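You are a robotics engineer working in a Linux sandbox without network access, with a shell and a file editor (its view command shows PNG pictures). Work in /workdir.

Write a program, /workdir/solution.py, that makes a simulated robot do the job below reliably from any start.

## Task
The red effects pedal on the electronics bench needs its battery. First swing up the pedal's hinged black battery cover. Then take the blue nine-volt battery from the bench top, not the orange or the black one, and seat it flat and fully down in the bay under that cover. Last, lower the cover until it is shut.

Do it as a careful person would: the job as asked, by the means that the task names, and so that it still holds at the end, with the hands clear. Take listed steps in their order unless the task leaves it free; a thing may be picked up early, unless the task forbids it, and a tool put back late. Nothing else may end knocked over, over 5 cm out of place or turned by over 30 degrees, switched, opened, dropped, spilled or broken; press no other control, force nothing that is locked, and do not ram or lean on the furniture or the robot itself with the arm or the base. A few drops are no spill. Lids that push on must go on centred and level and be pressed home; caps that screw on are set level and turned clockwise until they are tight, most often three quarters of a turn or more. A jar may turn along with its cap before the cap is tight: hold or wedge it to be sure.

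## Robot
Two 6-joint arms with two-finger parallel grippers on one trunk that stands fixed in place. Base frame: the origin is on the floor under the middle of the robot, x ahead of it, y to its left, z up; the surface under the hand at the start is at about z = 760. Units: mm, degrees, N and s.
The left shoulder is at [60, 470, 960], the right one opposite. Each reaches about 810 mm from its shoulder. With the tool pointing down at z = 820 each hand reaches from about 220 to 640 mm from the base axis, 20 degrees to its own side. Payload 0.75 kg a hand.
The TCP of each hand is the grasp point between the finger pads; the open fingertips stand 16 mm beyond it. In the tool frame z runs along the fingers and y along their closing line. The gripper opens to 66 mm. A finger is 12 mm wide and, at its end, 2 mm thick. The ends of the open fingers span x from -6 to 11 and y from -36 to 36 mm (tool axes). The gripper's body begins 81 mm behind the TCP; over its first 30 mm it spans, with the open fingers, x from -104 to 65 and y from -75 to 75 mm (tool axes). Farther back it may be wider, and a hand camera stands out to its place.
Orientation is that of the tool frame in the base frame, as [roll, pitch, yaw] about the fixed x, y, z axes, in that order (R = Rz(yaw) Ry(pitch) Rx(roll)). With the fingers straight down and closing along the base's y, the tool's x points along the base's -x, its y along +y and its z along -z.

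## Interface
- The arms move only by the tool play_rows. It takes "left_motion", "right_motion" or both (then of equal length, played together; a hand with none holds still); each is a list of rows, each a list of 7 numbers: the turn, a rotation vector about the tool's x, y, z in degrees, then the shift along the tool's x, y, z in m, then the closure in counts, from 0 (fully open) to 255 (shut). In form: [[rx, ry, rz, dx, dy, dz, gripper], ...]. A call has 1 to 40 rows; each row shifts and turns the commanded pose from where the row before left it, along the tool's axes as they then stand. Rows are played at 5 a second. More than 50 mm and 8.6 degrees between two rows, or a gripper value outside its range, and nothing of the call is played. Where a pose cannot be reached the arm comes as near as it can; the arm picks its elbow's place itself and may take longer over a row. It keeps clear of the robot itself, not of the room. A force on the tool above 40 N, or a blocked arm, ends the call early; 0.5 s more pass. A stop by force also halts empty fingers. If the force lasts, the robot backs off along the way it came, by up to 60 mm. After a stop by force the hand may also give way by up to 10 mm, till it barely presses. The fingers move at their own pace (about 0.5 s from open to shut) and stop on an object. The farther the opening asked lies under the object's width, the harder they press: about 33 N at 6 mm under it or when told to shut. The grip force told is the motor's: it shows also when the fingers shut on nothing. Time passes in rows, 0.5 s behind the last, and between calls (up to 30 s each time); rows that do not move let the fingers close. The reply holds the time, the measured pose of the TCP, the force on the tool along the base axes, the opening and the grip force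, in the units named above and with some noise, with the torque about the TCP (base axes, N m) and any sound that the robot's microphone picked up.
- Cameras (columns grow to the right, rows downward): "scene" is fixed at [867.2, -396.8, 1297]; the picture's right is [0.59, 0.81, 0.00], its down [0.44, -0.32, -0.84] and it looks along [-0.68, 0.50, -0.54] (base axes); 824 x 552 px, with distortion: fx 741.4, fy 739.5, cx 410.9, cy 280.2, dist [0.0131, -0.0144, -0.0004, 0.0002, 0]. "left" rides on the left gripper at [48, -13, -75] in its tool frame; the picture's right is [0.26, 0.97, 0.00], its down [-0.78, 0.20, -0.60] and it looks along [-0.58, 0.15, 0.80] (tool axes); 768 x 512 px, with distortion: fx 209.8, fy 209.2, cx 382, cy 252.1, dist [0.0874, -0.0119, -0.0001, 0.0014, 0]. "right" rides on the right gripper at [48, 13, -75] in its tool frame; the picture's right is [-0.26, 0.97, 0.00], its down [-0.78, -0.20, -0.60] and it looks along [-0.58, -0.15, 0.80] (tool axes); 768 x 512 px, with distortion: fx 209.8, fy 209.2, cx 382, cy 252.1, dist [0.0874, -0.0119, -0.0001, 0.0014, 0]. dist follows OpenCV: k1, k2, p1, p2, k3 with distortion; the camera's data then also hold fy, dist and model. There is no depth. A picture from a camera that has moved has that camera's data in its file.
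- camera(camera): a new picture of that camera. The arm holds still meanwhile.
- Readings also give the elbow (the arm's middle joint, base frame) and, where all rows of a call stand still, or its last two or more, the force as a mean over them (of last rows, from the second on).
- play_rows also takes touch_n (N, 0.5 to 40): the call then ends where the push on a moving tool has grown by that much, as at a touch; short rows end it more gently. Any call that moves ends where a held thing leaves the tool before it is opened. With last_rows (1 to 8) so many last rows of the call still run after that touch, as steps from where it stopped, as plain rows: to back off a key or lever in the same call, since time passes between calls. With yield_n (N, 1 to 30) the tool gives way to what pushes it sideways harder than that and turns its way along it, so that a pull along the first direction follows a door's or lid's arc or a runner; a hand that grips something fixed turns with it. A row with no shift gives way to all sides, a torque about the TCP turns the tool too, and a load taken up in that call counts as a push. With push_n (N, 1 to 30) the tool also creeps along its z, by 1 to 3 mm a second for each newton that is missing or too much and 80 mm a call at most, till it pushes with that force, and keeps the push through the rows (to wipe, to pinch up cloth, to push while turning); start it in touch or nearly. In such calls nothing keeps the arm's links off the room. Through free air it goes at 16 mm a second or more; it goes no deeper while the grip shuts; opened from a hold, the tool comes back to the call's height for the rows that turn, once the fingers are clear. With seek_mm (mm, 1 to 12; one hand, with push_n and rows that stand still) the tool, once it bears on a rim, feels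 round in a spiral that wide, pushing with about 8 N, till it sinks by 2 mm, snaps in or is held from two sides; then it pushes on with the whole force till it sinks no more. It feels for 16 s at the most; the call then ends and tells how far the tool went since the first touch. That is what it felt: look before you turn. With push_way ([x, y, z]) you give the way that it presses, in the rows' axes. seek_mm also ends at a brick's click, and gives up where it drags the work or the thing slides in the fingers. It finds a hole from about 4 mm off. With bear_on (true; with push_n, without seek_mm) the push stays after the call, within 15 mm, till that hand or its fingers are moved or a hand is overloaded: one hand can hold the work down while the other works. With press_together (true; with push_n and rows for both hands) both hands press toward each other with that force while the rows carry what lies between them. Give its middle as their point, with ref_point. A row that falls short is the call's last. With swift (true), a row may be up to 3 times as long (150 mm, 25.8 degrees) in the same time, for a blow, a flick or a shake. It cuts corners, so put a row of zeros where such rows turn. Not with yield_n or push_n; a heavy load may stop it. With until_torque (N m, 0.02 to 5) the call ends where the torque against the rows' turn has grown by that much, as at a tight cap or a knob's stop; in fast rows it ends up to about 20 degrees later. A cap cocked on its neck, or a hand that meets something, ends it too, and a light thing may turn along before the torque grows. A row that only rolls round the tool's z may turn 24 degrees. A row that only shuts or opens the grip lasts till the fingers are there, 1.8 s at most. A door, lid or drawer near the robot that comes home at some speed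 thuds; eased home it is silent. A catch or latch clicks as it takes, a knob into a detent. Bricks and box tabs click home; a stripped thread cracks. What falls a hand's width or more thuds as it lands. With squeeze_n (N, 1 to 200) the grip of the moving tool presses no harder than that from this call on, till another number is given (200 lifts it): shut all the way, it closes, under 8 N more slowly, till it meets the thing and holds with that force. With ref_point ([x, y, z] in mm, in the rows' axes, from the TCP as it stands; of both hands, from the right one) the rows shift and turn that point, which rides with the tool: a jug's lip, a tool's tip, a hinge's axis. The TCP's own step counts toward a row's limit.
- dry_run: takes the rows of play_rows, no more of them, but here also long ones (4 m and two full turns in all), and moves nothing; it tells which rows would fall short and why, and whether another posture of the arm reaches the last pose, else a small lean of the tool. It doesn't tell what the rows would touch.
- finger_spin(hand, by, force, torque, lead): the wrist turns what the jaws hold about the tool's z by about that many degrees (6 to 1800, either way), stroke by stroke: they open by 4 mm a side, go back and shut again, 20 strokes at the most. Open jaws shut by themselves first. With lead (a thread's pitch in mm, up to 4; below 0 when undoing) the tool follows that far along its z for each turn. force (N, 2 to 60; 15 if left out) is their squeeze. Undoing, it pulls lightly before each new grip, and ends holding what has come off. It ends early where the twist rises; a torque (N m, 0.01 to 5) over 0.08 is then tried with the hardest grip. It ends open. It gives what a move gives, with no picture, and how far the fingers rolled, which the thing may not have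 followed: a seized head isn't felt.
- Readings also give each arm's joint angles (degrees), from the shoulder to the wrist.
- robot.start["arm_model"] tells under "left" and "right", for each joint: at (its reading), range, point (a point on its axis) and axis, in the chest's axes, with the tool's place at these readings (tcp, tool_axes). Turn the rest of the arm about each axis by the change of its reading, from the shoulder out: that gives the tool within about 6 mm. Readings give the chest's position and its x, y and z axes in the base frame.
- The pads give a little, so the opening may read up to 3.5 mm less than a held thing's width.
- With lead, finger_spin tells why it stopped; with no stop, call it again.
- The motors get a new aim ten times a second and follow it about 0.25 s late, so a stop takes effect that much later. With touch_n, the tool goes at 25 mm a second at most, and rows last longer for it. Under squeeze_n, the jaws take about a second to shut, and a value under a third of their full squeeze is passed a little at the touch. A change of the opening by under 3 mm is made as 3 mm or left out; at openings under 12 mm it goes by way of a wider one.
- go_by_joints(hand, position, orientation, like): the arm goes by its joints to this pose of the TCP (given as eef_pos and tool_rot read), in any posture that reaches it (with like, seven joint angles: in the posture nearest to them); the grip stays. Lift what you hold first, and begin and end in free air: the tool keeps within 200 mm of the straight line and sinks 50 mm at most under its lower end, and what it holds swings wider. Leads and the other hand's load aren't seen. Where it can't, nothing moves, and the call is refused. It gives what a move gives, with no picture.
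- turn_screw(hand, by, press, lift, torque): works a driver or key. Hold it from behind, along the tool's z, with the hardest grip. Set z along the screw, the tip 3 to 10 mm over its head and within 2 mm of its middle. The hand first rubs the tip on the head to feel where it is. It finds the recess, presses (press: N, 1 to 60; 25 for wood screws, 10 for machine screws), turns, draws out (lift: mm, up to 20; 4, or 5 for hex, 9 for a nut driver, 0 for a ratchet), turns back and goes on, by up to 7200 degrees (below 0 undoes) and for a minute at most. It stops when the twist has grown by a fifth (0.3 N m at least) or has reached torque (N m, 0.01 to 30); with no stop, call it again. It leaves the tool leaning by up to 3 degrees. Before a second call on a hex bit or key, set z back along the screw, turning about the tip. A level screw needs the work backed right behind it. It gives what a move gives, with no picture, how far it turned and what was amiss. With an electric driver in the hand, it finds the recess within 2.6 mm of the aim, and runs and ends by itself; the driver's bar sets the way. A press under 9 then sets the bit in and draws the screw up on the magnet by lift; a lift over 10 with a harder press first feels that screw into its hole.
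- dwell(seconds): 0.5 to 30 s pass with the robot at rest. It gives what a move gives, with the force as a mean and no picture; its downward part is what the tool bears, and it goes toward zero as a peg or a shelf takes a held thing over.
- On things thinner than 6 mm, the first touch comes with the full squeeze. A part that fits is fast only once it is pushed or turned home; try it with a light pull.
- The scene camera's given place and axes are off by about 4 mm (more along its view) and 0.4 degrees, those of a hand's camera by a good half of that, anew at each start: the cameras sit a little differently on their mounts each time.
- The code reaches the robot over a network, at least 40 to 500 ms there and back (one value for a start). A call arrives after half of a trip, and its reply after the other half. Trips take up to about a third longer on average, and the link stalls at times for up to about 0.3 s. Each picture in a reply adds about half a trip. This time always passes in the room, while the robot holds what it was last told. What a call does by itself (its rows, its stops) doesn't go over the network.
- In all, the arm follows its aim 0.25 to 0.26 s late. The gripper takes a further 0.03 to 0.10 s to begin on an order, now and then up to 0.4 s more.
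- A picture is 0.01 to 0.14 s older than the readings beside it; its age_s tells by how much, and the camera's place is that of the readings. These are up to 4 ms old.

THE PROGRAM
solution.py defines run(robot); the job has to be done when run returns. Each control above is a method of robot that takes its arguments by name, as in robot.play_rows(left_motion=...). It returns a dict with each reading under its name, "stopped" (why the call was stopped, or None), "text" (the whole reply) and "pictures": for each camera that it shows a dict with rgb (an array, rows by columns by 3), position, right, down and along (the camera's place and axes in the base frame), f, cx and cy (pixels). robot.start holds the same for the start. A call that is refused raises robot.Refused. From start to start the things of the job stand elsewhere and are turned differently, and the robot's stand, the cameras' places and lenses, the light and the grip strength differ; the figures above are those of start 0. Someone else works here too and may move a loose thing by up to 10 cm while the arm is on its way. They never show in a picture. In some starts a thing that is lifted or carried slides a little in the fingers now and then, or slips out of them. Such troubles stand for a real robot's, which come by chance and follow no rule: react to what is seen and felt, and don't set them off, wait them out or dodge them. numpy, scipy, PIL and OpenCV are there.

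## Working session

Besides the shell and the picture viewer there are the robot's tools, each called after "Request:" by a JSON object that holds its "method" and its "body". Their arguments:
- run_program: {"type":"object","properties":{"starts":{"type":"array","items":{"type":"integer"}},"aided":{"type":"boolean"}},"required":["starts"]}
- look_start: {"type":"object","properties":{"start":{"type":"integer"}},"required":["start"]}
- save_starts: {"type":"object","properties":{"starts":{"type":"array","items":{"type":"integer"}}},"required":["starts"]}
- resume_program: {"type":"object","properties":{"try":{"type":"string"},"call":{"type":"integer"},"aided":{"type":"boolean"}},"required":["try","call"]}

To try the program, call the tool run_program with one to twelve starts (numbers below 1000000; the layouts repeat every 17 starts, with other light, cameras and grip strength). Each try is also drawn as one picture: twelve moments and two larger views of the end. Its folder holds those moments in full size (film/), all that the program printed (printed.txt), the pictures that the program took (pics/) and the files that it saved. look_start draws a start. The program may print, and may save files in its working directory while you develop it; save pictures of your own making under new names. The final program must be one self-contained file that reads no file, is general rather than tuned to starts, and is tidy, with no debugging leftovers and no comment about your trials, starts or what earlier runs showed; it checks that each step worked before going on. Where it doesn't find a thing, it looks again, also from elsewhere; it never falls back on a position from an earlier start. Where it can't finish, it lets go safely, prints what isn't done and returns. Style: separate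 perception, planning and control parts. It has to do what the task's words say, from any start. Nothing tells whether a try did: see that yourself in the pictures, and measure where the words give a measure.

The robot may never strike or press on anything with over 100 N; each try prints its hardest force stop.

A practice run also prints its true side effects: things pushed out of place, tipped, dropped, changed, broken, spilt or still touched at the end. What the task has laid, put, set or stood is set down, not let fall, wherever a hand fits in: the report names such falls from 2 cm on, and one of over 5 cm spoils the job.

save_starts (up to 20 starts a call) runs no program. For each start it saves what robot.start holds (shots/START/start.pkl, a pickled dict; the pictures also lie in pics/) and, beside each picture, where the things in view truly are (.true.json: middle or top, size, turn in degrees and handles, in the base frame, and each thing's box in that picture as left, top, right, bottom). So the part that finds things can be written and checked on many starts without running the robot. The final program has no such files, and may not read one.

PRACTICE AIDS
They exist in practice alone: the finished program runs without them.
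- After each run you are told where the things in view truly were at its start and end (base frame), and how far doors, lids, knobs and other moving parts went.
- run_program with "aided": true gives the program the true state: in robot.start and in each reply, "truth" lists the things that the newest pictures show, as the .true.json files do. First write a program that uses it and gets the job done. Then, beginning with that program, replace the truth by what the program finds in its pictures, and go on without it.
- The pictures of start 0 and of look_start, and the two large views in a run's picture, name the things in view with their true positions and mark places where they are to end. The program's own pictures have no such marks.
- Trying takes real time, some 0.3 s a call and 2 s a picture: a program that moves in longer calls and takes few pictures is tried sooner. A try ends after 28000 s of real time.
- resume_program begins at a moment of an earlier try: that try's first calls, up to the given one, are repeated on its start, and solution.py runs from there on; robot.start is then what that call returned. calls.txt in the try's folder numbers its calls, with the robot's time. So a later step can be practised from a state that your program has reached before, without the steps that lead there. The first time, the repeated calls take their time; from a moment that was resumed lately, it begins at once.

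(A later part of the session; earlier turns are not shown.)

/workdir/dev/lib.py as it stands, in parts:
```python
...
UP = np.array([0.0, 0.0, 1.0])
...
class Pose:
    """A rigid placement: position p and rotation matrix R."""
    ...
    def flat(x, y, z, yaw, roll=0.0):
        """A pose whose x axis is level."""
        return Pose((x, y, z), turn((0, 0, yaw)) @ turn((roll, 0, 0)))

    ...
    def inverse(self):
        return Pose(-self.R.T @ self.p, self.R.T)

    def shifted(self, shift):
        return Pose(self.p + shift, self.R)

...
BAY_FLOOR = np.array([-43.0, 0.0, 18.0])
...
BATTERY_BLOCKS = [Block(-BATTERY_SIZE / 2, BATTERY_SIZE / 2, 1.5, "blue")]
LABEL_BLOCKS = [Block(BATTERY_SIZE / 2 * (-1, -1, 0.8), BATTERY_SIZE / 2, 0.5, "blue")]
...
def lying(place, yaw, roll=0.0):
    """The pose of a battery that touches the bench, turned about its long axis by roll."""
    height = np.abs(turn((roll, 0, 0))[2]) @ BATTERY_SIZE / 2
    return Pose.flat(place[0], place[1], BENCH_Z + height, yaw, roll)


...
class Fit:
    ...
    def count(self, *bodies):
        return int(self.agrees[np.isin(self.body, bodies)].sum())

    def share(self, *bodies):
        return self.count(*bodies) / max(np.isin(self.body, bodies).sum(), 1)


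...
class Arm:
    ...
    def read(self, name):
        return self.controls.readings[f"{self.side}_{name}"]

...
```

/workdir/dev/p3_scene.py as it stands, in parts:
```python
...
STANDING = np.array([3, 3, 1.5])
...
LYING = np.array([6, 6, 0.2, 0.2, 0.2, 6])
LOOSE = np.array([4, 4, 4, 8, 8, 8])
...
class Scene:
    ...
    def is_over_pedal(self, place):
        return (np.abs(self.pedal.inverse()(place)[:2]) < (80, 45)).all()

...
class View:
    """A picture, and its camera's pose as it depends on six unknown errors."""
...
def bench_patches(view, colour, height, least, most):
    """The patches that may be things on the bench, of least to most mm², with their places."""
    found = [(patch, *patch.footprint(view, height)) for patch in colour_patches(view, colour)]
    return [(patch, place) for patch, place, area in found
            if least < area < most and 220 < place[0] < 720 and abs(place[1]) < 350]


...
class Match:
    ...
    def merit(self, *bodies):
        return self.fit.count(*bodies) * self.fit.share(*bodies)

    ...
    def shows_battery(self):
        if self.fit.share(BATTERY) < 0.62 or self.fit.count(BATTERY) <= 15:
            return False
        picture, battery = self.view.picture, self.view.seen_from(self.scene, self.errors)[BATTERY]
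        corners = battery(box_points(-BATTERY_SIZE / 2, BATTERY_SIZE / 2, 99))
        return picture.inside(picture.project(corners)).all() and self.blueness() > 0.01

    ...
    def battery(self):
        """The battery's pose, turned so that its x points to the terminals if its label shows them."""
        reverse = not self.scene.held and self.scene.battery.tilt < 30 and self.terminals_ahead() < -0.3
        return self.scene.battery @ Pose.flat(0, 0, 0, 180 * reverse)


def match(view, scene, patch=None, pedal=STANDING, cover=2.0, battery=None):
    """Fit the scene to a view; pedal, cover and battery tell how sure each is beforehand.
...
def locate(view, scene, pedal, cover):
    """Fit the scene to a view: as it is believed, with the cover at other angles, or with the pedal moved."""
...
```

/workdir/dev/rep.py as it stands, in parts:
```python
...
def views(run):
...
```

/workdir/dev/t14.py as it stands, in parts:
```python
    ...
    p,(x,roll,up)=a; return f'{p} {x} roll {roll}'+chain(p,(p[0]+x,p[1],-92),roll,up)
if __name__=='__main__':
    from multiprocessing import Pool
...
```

```bash
cd /workdir/dev; cat p6_arm.py p7_job.py
```

```text
# ---------------------------------------------------------------------------
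# Control
# ---------------------------------------------------------------------------

class Controls:
    """The robot, its newest readings and the poses that its hands were last told to take."""

    def __init__(self, robot):
        self.robot, self.readings = robot, dict(robot.start)
        self.commands = {side: self.pose(side) for side in SIDES}
        self.clicks = 0

    def pose(self, side):
        angles = Rotation.from_euler("xyz", self.readings[f"{side}_tool_rot"], degrees=True)
        return Pose(self.readings[f"{side}_eef_pos"], angles.as_matrix())

    def call(self, control, **arguments):
        """Use a control and keep its readings; False if it was stopped, which resets the commands."""
        try:
            self.readings.update(getattr(self.robot, control)(**arguments))
        except self.robot.Refused as refusal:
            raise Trouble(f"the robot refused: {refusal}") from refusal
        self.clicks += "click" in str(self.readings.pop("heard", ""))
        if self.readings["stopped"]:
            self.commands = {side: self.pose(side) for side in SIDES}
        return not self.readings["stopped"]

    def play(self, side, rows, end):
        done = all(self.call("play_rows", **{f"{side}_motion": rows[first:first + 40]})
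                   for first in range(0, len(rows), 40))
        if done:
            self.commands[side] = end
        return done

    def picture(self, camera):
        self.call("dwell", seconds=0.5)
        return Picture(self.robot.camera(camera=camera)["pictures"][camera])


class Arm:
    """One arm with its camera, moved so that its joints' friction is made up for.

    A joint rests while its command is within a band around its angle, so each
    joint is commanded to the edge of that band in the way that it has to turn.
    The band's middle, the sag, is learnt from every free move.
    """

    BAND = np.array([0.15, 1.15, 0.4, 0.3, 0.22, 0.3])
    JITTER = np.array([0.07, 0.2, 0.25, 0.25, 0.22, 0.25])
    CARE = np.array([1.0, 1.0, 0.8, 0.5, 0.5, 0.5])
    STIFFNESS = np.array([4.0, 4.0, 6.0, 1.3, 4.0, 0.37])
    FIRST_DOUBT = np.array([1.0, 1.0, 1.3, 3.0, 2.0, 3.0])
    LATER_DOUBT = np.array([0.25, 0.3, 0.4, 0.6, 0.6, 0.6])

    def __init__(self, controls, side):
        start = controls.robot.start
        self.controls, self.side = controls, side
        self.nominal = self.linkage = Linkage(start, side)
        self.doubt = self.FIRST_DOUBT
        self.closure = 0
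        self.sag = np.array([0.0, -0.6, 0.1, -0.1, -0.1, 0.0])
        self.goal = self.joints()
        picture = Picture(start["pictures"][side])
        self.mount = find_mount(picture, controls.pose(side).inverse() @ picture.pose, self.opening())

    def read(self, name):
        return self.controls.readings[f"{self.side}_{name}"]

    def opening(self):
        return float(self.read("opening"))

    def joints(self):
        """The joint angles as read, made finer with the tool's reading."""
        coarse = np.array(self.read("joint angles"), float)[JOINTS]
        tool, slopes = self.nominal.jacobian(coarse)
        weight = np.array([1, 1, 1, 0.7, 0.7, 0.7])
        slopes = slopes * weight[:, None]
        return coarse + np.linalg.solve(slopes.T @ slopes + 0.2 * np.eye(6),
                                        slopes.T @ (tool.step_to(self.controls.pose(self.side)) * weight))

    def pose(self):
        """Where the tool truly is, as far as the pictures have shown."""
        return self.linkage.pose(self.joints())

    def points(self):
        return self.pose()(hand_points(round(self.opening())))

    def picture(self):
        picture = self.controls.picture(self.side)
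        picture.add_fingers(self.mount, self.opening())
        return picture

    def view(self, picture):
        """The view of a picture that was taken where the arm now is."""
        joints, linkage = self.joints(), self.linkage
        return View(picture, lambda errors: linkage.pose(joints + errors) @ self.mount, self.doubt)

    def correct(self, errors):
        """Take in the joints' errors that a picture has shown."""
        self.linkage, self.doubt = self.linkage.corrected(errors), self.LATER_DOUBT

    def lead(self):
        joints = self.joints()
        commanded = self.nominal.solve(self.controls.commands[self.side], joints)
        return np.zeros(6) if commanded is None else commanded - joints

    def lead_for(self, force, torque):
        """How far the command has to lead each joint for a force and a torque (N mm)."""
        slopes = self.linkage.jacobian(self.joints())[1]
        return (np.degrees(slopes[:3].T) @ force + slopes[3:].T @ torque) / 1000 / self.STIFFNESS

    def play(self, commands):
        """Play commanded joint angles as rows; False if the robot stopped early."""
        rows, pose = [], self.controls.commands[self.side]
        for joints in commands:
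            change = pose.step_to(self.nominal.pose(np.clip(joints, self.nominal.low + 0.2, self.nominal.high - 0.2)))
            count = int(max(np.linalg.norm(change[:3]) / 48, np.linalg.norm(change[3:]) / 8.3)) + 1
            for _ in range(count):
                shift, spin = pose.R.T @ change[:3] / count, pose.R.T @ change[3:] / count
                rows.append([*spin.tolist(), *(shift / 1000).tolist(), self.closure])
                pose = pose.nudged(change / count)
        done = self.controls.play(self.side, rows, pose)
        felt = -self.lead_for(self.read("contact_force"), 1000 * np.array(self.read("wrist_torque")))
        if np.abs(self.lead() - felt).max() > 4:
            # The robot has cut a row short, so its command is not the one that was sent.
            self.controls.commands[self.side] = self.nominal.pose(self.joints() + felt)
        return done

    def grip(self, opening):
        """Open or shut the fingers; returns the opening that they reach."""
        closure = int(np.clip(255 * (1 - opening / 66), 0, 255))
        if closure != self.closure:
            self.closure = closure
            self.controls.play(self.side, [[0, 0, 0, 0, 0, 0, closure]] * 3, self.controls.commands[self.side])
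        return self.opening()

    def follow(self, path, free=True):
        """Follow joint angles; free tells that nothing is touched at the end."""
        before = last = self.joints()
        way, commands = np.zeros(6), []
        driven = np.ptp(np.vstack([before, *path]), axis=0) > self.JITTER / 2
        for index, joints in enumerate(path):
            coming = path[min(index + 1, len(path) - 1)] - last
            way = np.where(np.abs(coming) > 0.02, np.sign(coming), way) * driven
            commands.append(joints + self.sag + way * self.BAND)
            last = joints
        self.goal = last
        done = self.play(commands + commands[-1:])
        if free:
            if not done or np.linalg.norm(self.miss()[:3]) > 25:
                raise Trouble(f"the {self.side} arm was stopped on its way")
            self.learn(way, before)

    def learn(self, way, before):
        """Correct the sag of the joints that were driven, by how they came to rest."""
        seen = np.clip(self.lead() - way * self.BAND - self.sag, -1.5, 1.5)
        moved = (self.joints() - before) * way > self.JITTER / 2
        self.sag = self.sag + np.where(moved, 0.4 * seen, 0.3 * way * self.JITTER)

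    def miss(self):
        return self.pose().step_to(self.linkage.pose(self.goal))

    def settle(self, tolerance=1.0, tries=10):
        """Close in on the goal, driving as few and as steady joints as will do."""
        for _ in range(tries):
            miss, joints = self.miss() * self.CARE, self.joints()
            if np.linalg.norm(miss) < tolerance:
                return
            slopes = self.linkage.jacobian(joints)[1] * self.CARE[:, None]
            risk = 0.35 * (np.linalg.norm(slopes, axis=0) * self.JITTER) ** 2
            options = []
            for chosen in np.array(list(itertools.product((0, 1), repeat=6)))[1:]:
                change = np.linalg.lstsq(slopes * chosen, miss, rcond=None)[0] * chosen
                options.append((((slopes @ change - miss) ** 2).sum() + risk @ chosen, change))
            change = cheapest(options, "settle")
            if not self.play([joints + change + self.sag + np.sign(change) * self.BAND]):
                break
            self.learn(np.sign(change), joints)
        if np.linalg.norm(self.miss() * self.CARE) > tolerance + 3:
            raise Trouble(f"something is in the {self.side} hand's way")

    def move(self, *targets, step=15.0, free=True):
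        """Go along straight lines through true poses."""
        path = [self.joints()]
        for target in targets:
            leg = self.linkage.line(path[-1], target, step)
            if leg is None:
                raise Trouble(f"the {self.side} arm cannot reach far enough")
            path += leg
        self.follow(path[1:], free)

    def push(self, force, torque=(0, 0, 0), shares=(0.5, 0.8, 1, 1)):
        """Press with shares of a force and a torque (N mm) in turn, as far as the shoulder's range allows."""
        joints, lead = self.joints(), self.lead_for(force, torque)
        lead += np.clip(lead, -self.BAND, self.BAND)
        lead *= min(1.0, (self.nominal.high[1] - 0.3 - joints[1] - self.sag[1]) / max(lead[1], 1e-6))
        self.play(joints + self.sag + np.outer(shares, lead))

    def relax(self):
        self.play([self.joints() + self.sag] * 2)

    def withdraw(self, distance):
        """Draw the fingers straight back, or raise the arm if they cannot go that way."""
        path = self.linkage.line(self.joints(), self.pose() @ Pose((0, 0, -distance)), 10)
        self.follow(path or [self.joints() - (0, lift, 0, 0, 0, 0) for lift in range(1, 6)], free=False)
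class Job:
    """The steps of the job, each checked and tried again if it did not work."""

    def __init__(self, robot):
        self.controls = Controls(robot)
        self.arms = {side: Arm(self.controls, side) for side in SIDES}
        self.arm, self.aligned, self.failed_grasps = self.arms["left"], set(), []
        self.scene = Scene(Pose())

    def linkages(self):
        return {side: arm.linkage for side, arm in self.arms.items()}

    def other(self, arm):
        return next(other for other in self.arms.values() if other is not arm)

    # Moving in free air

    def travel(self, arm, target):
        room = Room(self.scene, self.other(arm).points())
        arm.follow(route(arm.linkage, room, arm.joints(), target, round(arm.opening())))

    def rest(self, arm):
        if np.linalg.norm(arm.pose().p - rest_pose(arm.side).p) > 50:
            self.travel(arm, rest_pose(arm.side))

    def use(self, side):
        """Go on with one arm: the other makes room, and a first look at the pedal shows this one's errors."""
        self.arm = self.arms[side]
        self.rest(self.other(self.arm))
        if side not in self.aligned:
            self.inspect()
            self.aligned.add(side)
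        return self.arm

    # Looking

    def take_in(self, found):
        """Believe what a match shows, and keep the old belief about the rest."""
        if found.shows_pedal():
            self.scene = self.scene.moved_to(found.scene.pedal)
        if found.shows_cover():
            self.scene = replace(self.scene, cover=found.scene.cover)
        if found.shows_battery():
            self.scene = replace(self.scene, battery=found.battery())

    def look(self, cover=2.0, battery=False):
        """Take in a picture from the hand; battery tells to search it for the battery if need be."""
        arm, picture = self.arm, self.arm.picture()
        found = locate(arm.view(picture), self.scene, STANDING if self.aligned else SEEN_FROM_AFAR, cover)
        if found.shows_pedal():
            self.take_in(found)
            arm.correct(found.errors)
        if battery and not (found.shows_pedal() and found.is_sure_of_battery()):
            again = find_battery(arm.view(picture), self.scene)
            if again:
                self.take_in(again)
                arm.correct(again.errors)
                return again
        return found

    def sight_pedal(self, **options):
        """Look, and make sure that the pedal is about where it was."""
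        before = self.scene.pedal
        found = self.look(**options)
        if not found.shows_pedal():
            raise Trouble("the pedal is not to be seen")
        if has_moved(before, self.scene.pedal):
            raise Moved("the pedal has moved")
        return found

    def sight_battery(self):
        """Look, and make sure that the battery lies about where it did."""
        before = self.scene.battery
        if not self.look(battery=True).shows_battery():
            self.scene = replace(self.scene, battery=None)
            raise Trouble("the battery is not to be seen")
        if has_moved(before, self.scene.battery):
            raise Moved("the battery has moved")

    def inspect(self):
        """Look at the pedal, its cover and the battery from the front."""
        for _ in range(2):
            self.travel(self.arm, plan_lookout(self.arm.linkage, self.arm.side, self.scene))
            self.arm.grip(66)
            found = self.look(battery=not is_seated(self.scene) or self.scene.cover > 60)
            if found.shows_cover():
                return found
            self.search(find_pedal, "pedal")
        raise Trouble("the pedal is not to be seen")

    def search(self, find, name):
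        """Look for a thing with the scene camera, and then with each hand from several places."""
        def views():
            for arm in self.arms.values():
                self.rest(arm)
            yield scene_view(self.controls.picture("scene"))
            for arm in self.arms.values():
                self.rest(self.other(arm))
                for pose in search_poses(arm.side):
                    self.travel(arm, pose)
                    yield arm.view(arm.picture())

        found = next(filter(None, (find(view, self.scene) for view in views())), None)
        if found is None:
            raise Trouble(f"the {name} is not to be found")
        self.take_in(found)
        self.rest(self.other(self.arm))

    def survey(self):
        """Find the pedal, and the battery if the scene camera sees it."""
        view = scene_view(Picture(self.controls.robot.start["pictures"]["scene"]))
        found = find_pedal(view, self.scene)
        if found:
            self.take_in(found)
        else:
            self.search(find_pedal, "pedal")
        found = find_battery(view, self.scene)
        if found:
            self.take_in(found)

    # Opening the cover

    def pry(self, stance):
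        """Twist the hand, so that one finger lifts the tab while the other holds the pedal down."""
        def fingers():
            return arm.pose()(np.array([stance.lifter, stance.presser]))

        def bear(force, torque, shares):
            lever = arm.pose().R @ stance.presser
            arm.push(-force * UP, np.cross(lever, -force * UP) + torque * self.scene.pedal.R[:, 1], shares)

        arm = self.arm
        arm.move(stance.astride(self.scene, 0), step=4, free=False)
        bear(14, 0, (0.5, 0.8, 1, 1))
        start, lifted, torque = fingers(), 0.0, 2000
        while lifted < 7:
            bear(min(26, 6 + torque / 130), torque, (0.55, 1, 1, 1, 0.45, 0.45))
            lifter, presser = fingers() - start
            if torque > 7000 or presser[2] > 3 or np.linalg.norm(presser) > 12:
                raise Trouble("the cover's catch does not give")
            torque += 1200 * (lifter[2] < lifted + 2)
            lifted = lifter[2]
        arm.relax()
        self.scene = replace(self.scene, cover=9.0)
        self.look(cover=5.0)

    def swing_up(self, stance, angle):
        way = np.linspace(self.scene.cover, angle, 6)[1:]
        self.arm.move(*(stance.astride(self.scene, between) for between in way), step=4, free=False)
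        self.scene = replace(self.scene, cover=angle)
        self.look(cover=5.0)
        if self.scene.cover < angle - 12:
            raise Trouble("the cover has slipped off the finger")

    def open_cover(self):
        stance = plan_opening(self.linkages(), self.scene)
        arm = self.use(stance.side)
        angle = self.scene.cover if self.scene.cover > 4 else 0.0
        self.travel(arm, (stance.astride(self.scene, angle, 3) @ Pose((0, 0, -40))).shifted(10 * UP))
        for back in (16, 0):
            self.sight_pedal()
            arm.move(stance.astride(self.scene, angle, 3) @ Pose((0, 0, -back)), step=5)
            arm.settle(1.5)
        if not angle:
            self.pry(stance)
        for angle in (30, 78, UPRIGHT):
            if self.scene.cover < angle:
                self.swing_up(stance, angle)
        arm.move(stance.astride(self.scene, self.scene.cover, 4), step=4, free=False)
        arm.withdraw(50)
        self.inspect()

    # Putting the battery in

    def pick(self, grasp):
        arm = self.use(grasp.side)
        arm.grip(66)
        self.travel(arm, grasp.on(self.scene.battery, 65))
        self.sight_battery()
        arm.grip(grasp.opening)
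        arm.move(grasp.on(self.scene.battery, HOVER))
        arm.settle(1.5)
        self.sight_battery()
        arm.move(grasp.on(self.scene.battery), step=5)
        arm.settle(1.5)
        if abs(arm.grip(0) - grasp.width) > 5:
            arm.grip(grasp.opening)
            raise Trouble("the battery is not in the fingers")
        self.scene = replace(self.scene, battery=grip_on(arm.pose(), self.scene.battery), held=True)

    def holds_battery(self):
        return self.arm.opening() > BATTERY_SIZE[2] - 5

    def in_hand(self):
        """The pose of the held battery."""
        if not self.holds_battery():
            raise Trouble("the battery has slipped out of the fingers")
        return self.arm.pose() @ self.scene.battery

    def carry(self, goal):
        self.arm.move(*carrying_way(self.scene, self.arm.side, self.scene.battery, self.in_hand(), goal), step=10)

    def bring(self, goal, **options):
        self.in_hand()
        self.arm.move(goal @ self.scene.battery.inverse(), **options)

    def lower(self, goal):
        """Set the held battery down with a light push; False if it stays too high."""
        self.bring(goal.shifted(-2 * UP), step=4, free=False)
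        self.arm.push(-3 * UP)
        return self.in_hand().p[2] < goal.p[2] + 5

    def let_go(self, height, gap):
        battery = self.in_hand()
        self.arm.relax()
        self.arm.grip(self.arm.opening() + gap)
        self.scene = replace(self.scene, battery=lying(battery.p, battery.yaw).shifted(height * UP), held=False)
        self.arm.move(self.arm.pose().shifted(30 * UP), step=7, free=False)
        self.arm.grip(66)

    def stage(self, goal):
        """Lay the battery on the bench."""
        self.carry(goal.shifted(CARRY * UP))
        self.look(battery=True)
        self.lower(goal)
        self.let_go(0, 14)

    def insert(self, skew):
        def over_bay(height):
            return in_bay(self.scene, skew).shifted(height * UP)

        self.carry(before_bay(self.scene, skew))
        self.sight_pedal(battery=True)
        for _ in range(3):
            self.bring(over_bay(19), step=8)
            self.arm.settle(1.5)
            self.sight_pedal(battery=True)
            self.bring(over_bay(14), step=4)
            self.arm.settle(1.0)
            if self.lower(over_bay(0)):
                self.let_go(BAY_FLOOR[2], 4)
                if not self.inspect().shows_battery():
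                    self.scene = replace(self.scene, battery=None)
                return
        raise Trouble("the battery does not go into the bay")

    def move_battery(self):
        """Put the battery into the bay, or lay it so that it can be put there next."""
        if self.scene.battery is None:
            self.search(find_battery, "battery")
            if self.scene.is_loaded():
                self.inspect()
                return
        grasp, onward = Transfer(self.linkages(), self.scene, self.failed_grasps).next_move()
        try:
            self.pick(grasp)
            (self.stage if isinstance(onward, Pose) else self.insert)(onward)
        except Trouble as trouble:
            self.failed_grasps += [grasp] * (not isinstance(trouble, Moved))
            raise

    # Shutting the cover

    def shut_cover(self):
        stance = plan_shutting(self.linkages(), self.scene)
        arm = self.use(stance.side)
        start = self.scene.cover + BEHIND
        self.travel(arm, stance.behind_cover(self.scene, start) @ Pose((0, 0, -70)))
        self.sight_pedal()
        arm.grip(0)
        arm.move(stance.behind_cover(self.scene, start), step=8)
        clicks = self.controls.clicks
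        arm.move(*(stance.behind_cover(self.scene, angle) for angle in np.linspace(start, 12, 10)), step=5, free=False)
        arm.move(stance.behind_cover(self.scene, 0), step=2, free=False)
        self.scene = replace(self.scene, cover=0.0)
        for force in (6, 11, 17, 24, 32, 41, 50):
            if self.controls.clicks == clicks:
                arm.push(-force * UP, shares=(0.6, 1, 1, 1, 0.3))
        arm.relax()
        arm.move(arm.pose().shifted(40 * UP))
        self.inspect()

    # Trying again

    def free_hand(self):
        """After a mishap: set down what is held, and draw the hand away."""
        arm = self.arm
        arm.relax()
        if self.scene.held and not self.holds_battery():
            self.scene = replace(self.scene, battery=None, held=False)
        if not self.scene.held:
            arm.withdraw(45)
            return
        with suppress(Trouble):
            self.stage(on_bench(before_pedal(self.scene, self.in_hand())))
        if self.scene.held:
            with suppress(Trouble):
                self.lower(on_bench(self.in_hand()))
            self.let_go(0, 14)

    def persist(self, step, is_done, tries):
        """Repeat a step until what is seen shows it done."""
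        mishap = None
        for left in range(tries, -1, -1):
            try:
                if mishap:
                    self.free_hand()
                    if not isinstance(mishap, Moved):
                        self.inspect()
                if is_done(self.scene):
                    return
                if left:
                    mishap = None
                    step()
            except Trouble as trouble:
                mishap = trouble
        raise mishap or Trouble("it did not work")


def run(robot):
    job = Job(robot)
    steps = [("open the cover", job.open_cover, is_open, 4),
             ("seat the battery", job.move_battery, is_seated, 12),
             ("shut the cover", job.shut_cover, is_shut, 3)]
    try:
        job.survey()
        while steps:
            job.persist(*steps[0][1:])
            steps.pop(0)
    except Trouble as trouble:
        print(f"Not done: {', '.join(step[0] for step in steps)} ({trouble}).")
    for arm in job.arms.values():
        with suppress(Trouble):
            job.rest(arm)
```

```bash
cd /workdir/dev; cat ta.py; echo ------; cat t.py; echo ------; cat x1.py; echo ------; cat x3q.py x3.py; echo -----; cat ed.py; echo -----; cat sum.sh tr.sh; echo ----; cat rep.py dbg.py
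```

```text
exec(open('rep.py').read())
import sys
starts=[int(a) for a in sys.argv[1:]] or sorted(int(os.path.basename(d)) for d in glob.glob('/workdir/shots/*'))
def one(s):
    p=loadpic(f'/workdir/shots/{s}/pics/000_scene'); T=json.load(open(f'/workdir/shots/{s}/pics/000_scene.true.json')); T=T if isinstance(T,list) else T['things']
    TP=[t for t in T if t['name']=='overdrive pedal'][0]; TB=[t for t in T if t['name']=='nine-volt battery' and t['centre'][0]<560][0]
    v=scene_view(p); t=time.time(); f=find_pedal(v,Scene(Pose()))
    if not f: return f'{s} NO PEDAL'
    o=f'{s} ped {f.fit.share(0,1):.2f}/{f.fit.count(0,1)} d {f.scene.pedal.p[:2]-TP["centre"][:2]} {wrap(f.scene.pedal.yaw-TP["yaw"]-90):.1f}'
    b=find_battery(v,f.scene)
    if not b: return o+' NO BATTERY'
    d=wrap(b.scene.battery.yaw-TB['yaw']); sg=1 if abs(d)<90 else -1
    return o+f' bat {b.fit.share(2):.2f}/{b.fit.count(2)} d {b.scene.battery.p[:2]-TB["centre"][:2]} {wrap(d+90*(1-sg)):.1f} roll {b.scene.battery.roll:.0f} term {sg*b.terminals_ahead():.2f} blue {b.blueness():.2f} n {len(bench_patches(v,"blue",12,150,6000))} {time.time()-t:.1f}s'
from multiprocessing import Pool
with Pool(2) as P:
    for o in P.imap(one,starts): print(o)
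------
exec(open('rep.py').read())
ims=[]
for run,ns in (('026_start21',(87,)),('026_start22',(62,65)),('026_start47',(68,74)),('026_start25',(61,64)),('026_start32',(63,))):
    V=views(run)
    for n in ns:
        n=min(V,key=lambda k:abs(k-n)); v,S,e=V[n](); S=replace(S,battery=None); f=locate(v,S,STANDING,2.); t=time.time()
        v=View(v.picture,lambda er,v=v,f=f:v.camera_at(er+f.errors),v.spread); g=find_battery(v,f.scene)
        B=g and g.scene.pedal.inverse()@g.battery()
        print(run,n,desc(g)[:42],g and (B.p,round(B.yaw),round(B.roll)),'%.1fs'%(time.time()-t))
------


# ---- development tracing (not part of the final program)
import pickle as _pk
np.set_printoptions(suppress=True,linewidth=250,precision=1)
_L=[]; _T={}; _N=[0]; _out=open('trace.txt','w')
def _p(*a): print(f'[{_N[0]}]',*a,file=_out,flush=True)
class _Robot:
    def __init__(s,r): s._r=r; s.start=r.start
    def __getattr__(s,n):
        f=getattr(s._r,n)
        if n=='Refused': return f
        def g(**k):
            r=f(**k); _N[0]+=1
            if r.get('truth'): _T['now']=r['truth']
            extra=[l for l in r['text'].split('\n') if not l.startswith(('time','left_','right_','chest','left joints','right joints','stops so far','stopped in')) and l.strip() and n!='camera']
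            if r.get('stopped') or extra: _p('  !!',n,r.get('stopped'),str(extra)[:300])
            return r
        return g
def _truth():
    T=_T.get('now') or []; o={}
    for t in T:
        if t['name']=='overdrive pedal': o['P']=t
        if t['name']=='overdrive battery cover': o['C']=t['now']
    return o,[t for t in T if t['name']=='nine-volt battery']
def _wrap(cls,name,after):
    f=getattr(cls,name)
    def g(s,*a,**k):
        n=_N[0]; r=f(s,*a,**k); after(s,a,k,r,_N[0]-n); return r
    setattr(cls,name,g)
def _enter(name):
    f=getattr(Job,name)
    def g(s,*a,**k):
        _p('==',name,*[x.side if isinstance(x,Arm) else (x.p,round(x.yaw)) if isinstance(x,Pose) else getattr(x,'__name__',x) for x in a],'t',s.controls.readings['time']); return f(s,*a,**k)
    setattr(Job,name,g)
_wrap(Arm,'follow',lambda s,a,k,r,n:(_p(' go',s.side[0],len(a[0]),'at',s.pose().p-(0,0,760),'miss',s.miss(),'' if k.get('free',(a+(True,))[1]) else 'touch'),_L.append(dict(kind='go',side=s.side,q=s.joints(),lead=s.lead(),sag=s.sag,goal=s.goal,F=s.read('contact_force'),T=s.read('wrist_torque')))))
_wrap(Arm,'settle',lambda s,a,k,r,n:_p(' settle',s.side[0],n,s.miss()))
_wrap(Arm,'grip',lambda s,a,k,r,n:n and _p(' grip',s.side[0],round(a[0]),r))
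_wrap(Arm,'push',lambda s,a,k,r,n:(_p(' push',s.side[0],a[0],'at',s.pose().p-(0,0,760),'F',s.read('contact_force'),'lead',s.lead(),'q2',round(s.joints()[1],1),'open',s.opening()),_L.append(dict(kind='push',side=s.side,q=s.joints(),lead=s.lead(),sag=s.sag,F=s.read('contact_force'),T=s.read('wrist_torque')))))
_view=Arm.picture
def _v(s):
    v=_view(s); _L.append(dict(kind='view',n=_N[0],side=s.side,q=s.joints(),zero=s.linkage.zero,doubt=s.doubt,mount=(s.mount.p,s.mount.R),opening=s.opening(),truth=_T.get('now'),scene=_flat(_J[0].scene))); return v
Arm.picture=_v
def _flat(S): return S and dict(pedal=(S.pedal.p,S.pedal.R),cover=S.cover,battery=S.battery and (S.battery.p,S.battery.R),held=S.held)
def _took(s,a,k,r,n):
    arm,f=s.arm,r; S=s.scene; o,bs=_truth(); P=S.pedal
    line=[' LOOK',arm.side[0],'ped %.2f/%d cov %.2f/%d bat %.2f/%d'%(f.fit.share(0),f.fit.count(0),f.fit.share(1),f.fit.count(1),f.fit.share(2),f.fit.count(2)),'err',f.errors,'P',P.p[:2],round(P.yaw,1),'cover',round(f.scene.cover,1)]
    if S.battery:
        B=P.inverse()@(arm.pose()@S.battery if S.held else S.battery); line+=['B',B.p,round(B.yaw),round(B.tilt)]
        if S.held: line+=['grip',S.battery.p]
    if 'P' in o:
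        TP=Pose.flat(*o['P']['centre'][:2],760,o['P']['yaw']+90); line+=['|| P',o['P']['centre'][:2],o['P']['yaw']+90,o['P']['tilt'],'cover',o.get('C')]
        if bs and S.battery:
            b=min(bs,key=lambda t:np.linalg.norm(TP.inverse()(t['centre'])-B.p)); line+=['B',TP.inverse()(b['centre']),round(wrap(b['yaw']-TP.yaw)),b['tilt']]
    _p(*line)
_wrap(Job,'look',_took)
_tinit=Trouble.__init__
def _ti(s,*a): _p('TROUBLE',*a); _tinit(s,*a)
Trouble.__init__=_ti
for _n in [n for n in vars(Job) if n in ('open_cover','free_hand','move_battery','lift_cover','pry','swing_up','press_home','free_catch','hold_down','raise_cover','pick','stage','insert','shut_cover','let_go','search','lower_cover','recover','find_battery','seek_battery','seek_pedal','put_down','tip_over','pull_tab')]: _enter(_n)
_J=[]; _init=Job.__init__
def _i(s,r): _J.append(s); _init(s,r)
Job.__init__=_i
_run=run
def run(robot):
    try: _run(_Robot(robot))
    finally: _pk.dump(dict(log=_L,start={k:v for k,v in robot.start.items() if k!='pictures'}),open('log.pkl','wb')); _out.close()
------

_DROPS={(458,-113):-85,(458,15):-78,(454,26):-70,(463,15):-60,(428,110):-52,(448,-92):-65}
# ---- experiment: let the battery fall once on its way into the pedal
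_ins=Job.insert; _did=[]
_XS=_DROPS
def _insert(s,skew):
    if _did: return _ins(s,skew)
    _did.append(1); T=[t for t in s.controls.robot.start['truth'] if t['name']=='nine-volt battery'][0]
    key=min(_XS,key=lambda k:np.hypot(k[0]-T['centre'][0],k[1]-T['centre'][1])); X=_XS[key]
    s.carry(before_bay(s.scene,skew)); s.sight_pedal(battery=True)
    goal=in_bay(s.scene,skew).shifted(19*UP+s.scene.pedal.R[:,0]*(X+43)); s.bring(goal,step=8); s.arm.settle(1.5)
    s.arm.grip(56); s.arm.picture(); o,bs=_truth()
    TP=Pose.flat(*o['P']['centre'][:2],760,o['P']['yaw']+90)
    _p('!! DROPPED at',X,[(TP.inverse()(b['centre']).round(),b['yaw'],b['tilt']) for b in bs if TP.inverse()(b['centre'])[1]<80])
    s.arm.grip(0); raise Trouble('slipped')
Job.insert=_insert
-----
def sub(f,a,b,n=1):
    s=open(f).read(); assert s.count(a)>=1,(f,a); open(f,'w').write(s.replace(a,b) if n==0 else s.replace(a,b,n))
def cut(f,a,b,new):
    s=open(f).read(); i=s.index(a); j=len(s) if b is None else s.index(b,i); open(f,'w').write(s[:i]+new+s[j:])
-----
#!/bin/sh
for d in /workdir/runs/$1*; do echo "## $(basename $d)"; grep -E "TROUBLE|!!|== (pick|stage|insert|search|free_hand|open_cover|shut_cover)" $d/trace.txt | sed -e 's/  */ /g' -e 's/Grasp(side=//; s/, height.*)//; s/ t [0-9.]*$//; s/play_rows//; s/; the commanded pose.*//; s/(the readings.*//; s/(hand on.*//; s/== //; s/array//; s/quarter=/q/; s/tilt=/t/; s/ None \[.heard: / /' | cut -c1-110 | tr '\n' ' '; echo; echo "  pry pulses $(grep -c 'push . \[ *-0\. *-0\. *-2[16]' $d/trace.txt); press $(awk '/== shut_cover/{f=1} f&&/ push /{print $0}' $d/trace.txt | tail -1 | sed -e 's/\] at.*//' | awk '{print $NF}')"; done
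#!/bin/sh
# tr.sh run from to
f=$(ls -d /workdir/runs/$1*|head -1)/trace.txt
awk -F'[][]' -v a=${2:-0} -v b=${3:-9999} '$2>=a && $2<=b' $f | sed -e 's/  */ /g' -e 's/\[ /[/g' -e 's/ \]/]/g' -e 's/other z.*//' -e 's/the commanded pose is now the measured one//' -e 's/Stance(.*)//' | cut -c1-${4:-230}
----
exec(open('/workdir/dev/lib.py').read()); exec(open('/workdir/dev/dbg.py').read())
import time
np.set_printoptions(precision=1)
def unflat(d): return d and Scene(Pose(*d['pedal']),d['cover'],d['battery'] and Pose(*d['battery']),d['held'])
def rundir(run): return glob.glob(f'/workdir/runs/{run}*')[0]
def views(run):
    D=rundir(run); L=pickle.load(open(D+'/log.pkl','rb')); out={}
    F=iter(sorted((f[:-4] for f in glob.glob(D+'/pics/*.png') if 'scene' not in f and '/000_' not in f),key=lambda f:int(os.path.basename(f).split('_')[0])))
    for e in L['log']:
        if e['kind']!='view': continue
        K=Linkage(L['start'],e['side']); K.zero=e['zero']; m=Pose(*e['mount'])
        f=next(F,'none')
        if not os.path.exists(f+'.png'): continue
        def mk(K=K,m=m,e=e,f=f):
            p=loadpic(f); p.add_fingers(m,e['opening']); return View(p,lambda er:K.pose(e['q']+er)@m,e['doubt']),unflat(e['scene']),e
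        out[e['n']]=mk
    return out
def desc(f): return 'None' if f is None else 'ped %.2f/%d cov %.2f/%d bat %.2f/%d'%(f.fit.share(0),f.fit.count(0),f.fit.share(1),f.fit.count(1),f.fit.share(2),f.fit.count(2))+f' err {f.errors} P {f.scene.pedal.p[:2]} {f.scene.pedal.yaw:.1f} cover {f.scene.cover:.1f} sur {f.surprise:.1f}'
def show(v,f,text='',half=(150,110),z=2,centre=None):
    poses=v.seen_from(f.scene,f.errors); return draw(v.picture,visible_outline(v.picture,f.scene.blocks(),poses),poses,half=half,z=z,text=text,centre=centre)
import json,pickle,glob,os,sys
np.set_printoptions(suppress=True,linewidth=200,precision=2)
def loadraw(path):
    d=json.load(open(path+'.json')); d={k:(np.array(v) if isinstance(v,list) else v) for k,v in d.items()}
    d['rgb']=cv2.imread(path+'.png')[:,:,::-1].copy(); return d
def loadpic(path):
    p=Picture(loadraw(path)); p.name=path; return p
def draw(pic,outline,poses,half=(110,85),z=2.5,gamma=.65,text='',centre=None):
    px,n=outline.in_picture(pic,poses)
    c=(px.min(0)+px.max(0))/2 if centre is None else np.array(centre)
    x0,y0=c[0]-half[0],c[1]-half[1]
    M=np.array([[z,0,-x0*z],[0,z,-y0*z]],float)
    im=cv2.warpAffine((255*(np.clip(pic.rgb[:,:,::-1],0,255)/255.)**gamma).astype(np.uint8),M,(int(2*half[0]*z),int(2*half[1]*z)),flags=cv2.INTER_CUBIC)
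    if len(px):
        e,n,s=find_edges(pic,outline,poses,2); ok=(np.abs(((e-px)*n).sum(1))/(n*n).sum(1)<1.2)&(s>3.7)
        for p,o in zip(px@M[:,:2].T+M[:,2],ok): cv2.circle(im,tuple((p*16).astype(int)),20,(0,255,0) if o else (255,255,0),-1,cv2.LINE_AA,4)
    cv2.putText(im,text,(3,14),0,.45,(255,255,255),1); return im
def grid(o,cols,name='/workdir/m1.png'):
    o=list(o)
    while len(o)%cols: o.append(o[0]*0)
    cv2.imwrite(name,np.vstack([np.hstack(o[i:i+cols]) for i in range(0,len(o),cols)]))
```

```bash
cd /workdir/dev; cat > te.py <<'E'
exec(open('rep.py').read())
def hyp(view,scene):
    def covering(patch, guess, doubt, blocks):
        return match(view, replace(scene, battery=guess), replace(patch, blocks=[[], [], blocks]), battery=doubt)
    def placings(roll, blocks):
        yaws = np.array([0, 45, -45, 90]) + (scene.battery.yaw if scene.battery else -90)
        for height in (0, BAY_FLOOR[2] + 3):
            doubt = LOOSE * (4, 4, 1.5, 2, 2, 3) if height or roll % 90 else LYING * (4, 4, 1, 1, 1, 4)
            for patch, place in bench_patches(view, "blue", height + 12, 150, 6000)[:4]:
                if scene.is_over_pedal(place) == bool(height):
                    yield from (covering(patch, lying(place, yaw, roll).shifted(height * UP), doubt, blocks) for yaw in yaws)
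    o=[]
    for nm,roll,bl in (('F',0,BATTERY_BLOCKS),('L',0,LABEL_BLOCKS),('90',90,BATTERY_BLOCKS),('45',45,BATTERY_BLOCKS),('-45',-45,BATTERY_BLOCKS)):
        c=[f for f in placings(roll,bl) if f.shows_battery()]
        if c:
            g=max(c,key=lambda f:f.merit(2)); B=g.scene.pedal.inverse()@g.scene.battery
            o.append(f'{nm}: {g.fit.share(2):.2f}/{g.fit.count(2)} z{B.p[2]:.0f} r{B.roll:.0f} y{B.yaw:.0f}')
        else: o.append(nm+': -')
    return ' | '.join(o)
def one(a):
    run,n=a; V=views(run)
    n=min(V,key=lambda k:abs(k-n)); v,S,e=V[n](); 
    if S.held: return f'{run} {n} held'
    S=replace(S,battery=None); f=locate(v,S,STANDING,2.)
    v=View(v.picture,lambda er,v=v,f=f:v.camera_at(er+f.errors),v.spread)
    tr=''
    if e['truth']:
        T=e['truth']; P=[t for t in T if t['name']=='overdrive pedal']
        if P:
            TP=Pose.flat(*P[0]['centre'][:2],760,P[0]['yaw']+90); bs=[t for t in T if t['name']=='nine-volt battery' and t['centre'][0]<600 and abs(t['centre'][1])<200]
            tr=str([(TP.inverse()(b['centre']).round().tolist(),round(b['tilt'])) for b in bs[:1]])
    return f'{run} {n} {tr}\n     '+hyp(v,f.scene)
if __name__=='__main__':
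    jobs=[(run,n) for run,ns in (('026_start21',(87,)),('026_start22',(62,65)),('026_start47',(68,74)),('026_start25',(61,64)),('026_start32',(63,))) for n in ns]
    for s in (101,102,103,105,106,107):
        V=views(f'025_start{s}'); ks=sorted(V); jobs+=[(f'025_start{s}',k) for k in (ks[0],ks[7],ks[8],ks[9])]
    from multiprocessing import Pool
    with Pool(2) as P:
        for o in P.imap(one,jobs): print(o)
E
export OMP_NUM_THREADS=1; time python3 te.py
```

```text
026_start21 87 [([-103.0, -1.0, 8.0], 180)]
     F: 0.92/55 z8 r-0 y-99 | L: 0.92/55 z8 r-0 y-99 | 90: 0.82/49 z13 r90 y-99 | 45: 0.92/56 z8 r19 y-98 | -45: 1.00/60 z8 r-7 y-97
026_start22 62 [([-101.0, 1.0, 13.0], 90)]
     F: 0.78/50 z8 r-0 y-85 | L: 0.78/50 z8 r-0 y-85 | 90: 1.00/64 z13 r90 y-85 | 45: 0.95/59 z14 r51 y-84 | -45: 0.83/52 z17 r-15 y-84
026_start22 66 [([-101.0, 1.0, 13.0], 90)]
     F: 0.88/56 z8 r-0 y-84 | L: 0.88/56 z8 r-0 y-85 | 90: 1.00/64 z13 r90 y-85 | 45: 0.95/61 z15 r50 y-83 | -45: 0.88/56 z18 r-16 y-84
026_start47 68 [([-110.0, 10.0, 13.0], 90)]
     F: - | L: - | 90: 0.84/54 z13 r90 y-97 | 45: 0.89/57 z13 r43 y-94 | -45: 0.89/57 z16 r-23 y-93
026_start47 74 [([-110.0, 10.0, 13.0], 90)]
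     F: - | L: - | 90: 1.00/64 z13 r90 y-97 | 45: 1.00/64 z12 r89 y83 | -45: 0.81/52 z13 r-32 y-101
026_start25 61 [([-38.0, 2.0, 31.0], 90)]
     F: 0.98/62 z31 r9 y-87 | L: 0.84/52 z30 r9 y-87 | 90: 1.00/46 z31 r91 y-93 | 45: 0.93/50 z32 r41 y-93 | -45: 0.74/46 z33 r-54 y-87
026_start25 64 [([-38.0, 2.0, 31.0], 90)]
     F: 0.81/50 z31 r-27 y-92 | L: 0.73/30 z24 r17 y-96 | 90: 1.00/57 z30 r92 y-94 | 45: 0.91/49 z29 r37 y-89 | -45: 0.92/56 z32 r-87 y-92
026_start32 63 [([-62.0, -1.0, 36.0], 0)]
     F: 1.00/64 z35 r-0 y-90 | L: 0.98/57 z34 r42 y-87 | 90: 0.97/57 z36 r63 y-96 | 45: 1.00/64 z37 r46 y-89 | -45: 0.91/58 z37 r-70 y-90
025_start101 4 [([-189.0, 160.0, 8.0], 0)]
     F: - | L: - | 90: - | 45: - | -45: 0.77/49 z15 r-20 y-121
025_start101 37 [([-180.0, 174.0, 8.0], 0)]
     F: - | L: - | 90: - | 45: - | -45: 0.77/49 z15 r-26 y-114
025_start101 41 [([-180.0, 174.0, 8.0], 0)]
     F: 1.00/64 z8 r0 y-127 | L: 1.00/64 z8 r0 y-127 | 90: - | 45: 1.00/64 z9 r3 y-127 | -45: 0.88/56 z7 r-64 y52
025_start101 47 [([-180.0, 174.0, 8.0], 0)]
     F: 1.00/64 z9 r0 y-127 | L: 1.00/64 z9 r0 y-127 | 90: - | 45: 1.00/64 z9 r1 y-127 | -45: 0.69/44 z9 r-46 y-128
025_start102 4 [([-44.0, 87.0, 8.0], 0)]
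     F: 0.91/58 z8 r-0 y-116 | L: 0.91/58 z8 r-0 y-116 | 90: 0.67/43 z13 r90 y-116 | 45: 0.73/47 z15 r37 y-111 | -45: 0.89/57 z8 r-5 y63
025_start102 41 [([-42.0, 88.0, 8.0], 0)]
     F: - | L: - | 90: - | 45: - | -45: -
025_start102 44 [([-42.0, 88.0, 8.0], 0)]
     F: - | L: - | 90: - | 45: - | -45: -
025_start102 47 [([-42.0, 88.0, 8.0], 0)]
     F: - | L: - | 90: - | 45: - | -45: -
025_start103 4 [([-112.0, -13.0, 8.0], 0)]
     F: 1.00/64 z8 r-0 y-72 | L: 1.00/64 z8 r-0 y-72 | 90: - | 45: 0.78/50 z13 r49 y-72 | -45: 0.95/61 z11 r-10 y-73
025_start103 37 [([-112.0, -18.0, 8.0], 0)]
     F: 1.00/64 z8 r-0 y-70 | L: 1.00/64 z8 r-0 y-70 | 90: - | 45: 0.92/59 z10 r16 y-71 | -45: 0.94/60 z10 r-12 y-71
025_start103 40 [([-112.0, -18.0, 8.0], 0)]
     F: 1.00/64 z8 r0 y-70 | L: 1.00/64 z8 r0 y-70 | 90: - | 45: 0.89/57 z9 r51 y-69 | -45: 0.91/58 z10 r-15 y-70
025_start103 45 [([-112.0, -18.0, 8.0], 0)]
     F: 1.00/63 z8 r-0 y-70 | L: 1.00/63 z8 r-0 y-70 | 90: 0.65/41 z13 r90 y-70 | 45: 0.90/57 z9 r25 y-70 | -45: 1.00/64 z9 r-5 y-70
025_start105 4 [([15.0, 110.0, 8.0], 0)]
     F: - | L: - | 90: - | 45: 0.67/43 z15 r8 y9 | -45: 0.80/51 z16 r-27 y-111
025_start105 36 [([17.0, 110.0, 8.0], 0)]
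     F: - | L: - | 90: - | 45: 0.78/50 z15 r8 y10 | -45: 0.80/51 z15 r-28 y-112
025_start105 39 [([17.0, 110.0, 8.0], 0)]
     F: 1.00/64 z8 r0 y-34 | L: 1.00/64 z8 r0 y-34 | 90: 0.70/45 z13 r90 y-34 | 45: 0.88/56 z10 r51 y-36 | -45: 0.97/62 z10 r-12 y-35
025_start105 45 [([17.0, 110.0, 8.0], 0)]
     F: 1.00/64 z9 r-0 y-34 | L: 1.00/64 z9 r-0 y-34 | 90: 0.86/55 z13 r90 y-34 | 45: 0.89/57 z11 r20 y-35 | -45: 1.00/64 z11 r-4 y-35
025_start106 4 [([-122.0, 8.0, 8.0], 0)]
     F: - | L: - | 90: 0.63/22 z13 r90 y-99 | 45: 0.80/28 z18 r52 y-101 | -45: -
025_start106 38 [([-147.0, 98.0, 8.0], 0)]
     F: - | L: - | 90: - | 45: - | -45: -
025_start106 41 [([-147.0, 98.0, 8.0], 0)]
     F: 1.00/64 z8 r-0 y9 | L: 1.00/64 z8 r0 y-171 | 90: - | 45: 0.98/63 z10 r10 y9 | -45: 0.81/52 z12 r-44 y11
025_start106 47 [([-147.0, 98.0, 8.0], 0)]
     F: 0.98/63 z9 r-0 y9 | L: 0.98/63 z8 r0 y-171 | 90: 0.72/46 z13 r90 y-170 | 45: 0.78/50 z13 r42 y14 | -45: 0.90/44 z27 r-11 y-65
025_start107 4 [([-112.0, 15.0, 8.0], 0)]
     F: 1.00/64 z8 r-0 y-73 | L: 1.00/64 z8 r-0 y-73 | 90: - | 45: 0.91/58 z11 r51 y-70 | -45: 1.00/64 z9 r-8 y-73
025_start107 36 [([-143.0, 83.0, 8.0], 0)]
     F: - | L: - | 90: - | 45: - | -45: -
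025_start107 40 [([-143.0, 83.0, 8.0], 0)]
     F: - | L: - | 90: - | 45: 0.62/40 z15 r8 y14 | -45: 0.77/49 z16 r-27 y-110
025_start107 43 [([-143.0, 83.0, 8.0], 0)]
     F: 1.00/64 z8 r-0 y-70 | L: 1.00/64 z8 r-0 y-70 | 90: 0.77/49 z13 r90 y-70 | 45: 0.89/57 z35 r26 y52 | -45: 1.00/64 z8 r-4 y-70
real	3m48.664s
user	7m26.421s
sys	0m0.287s
```

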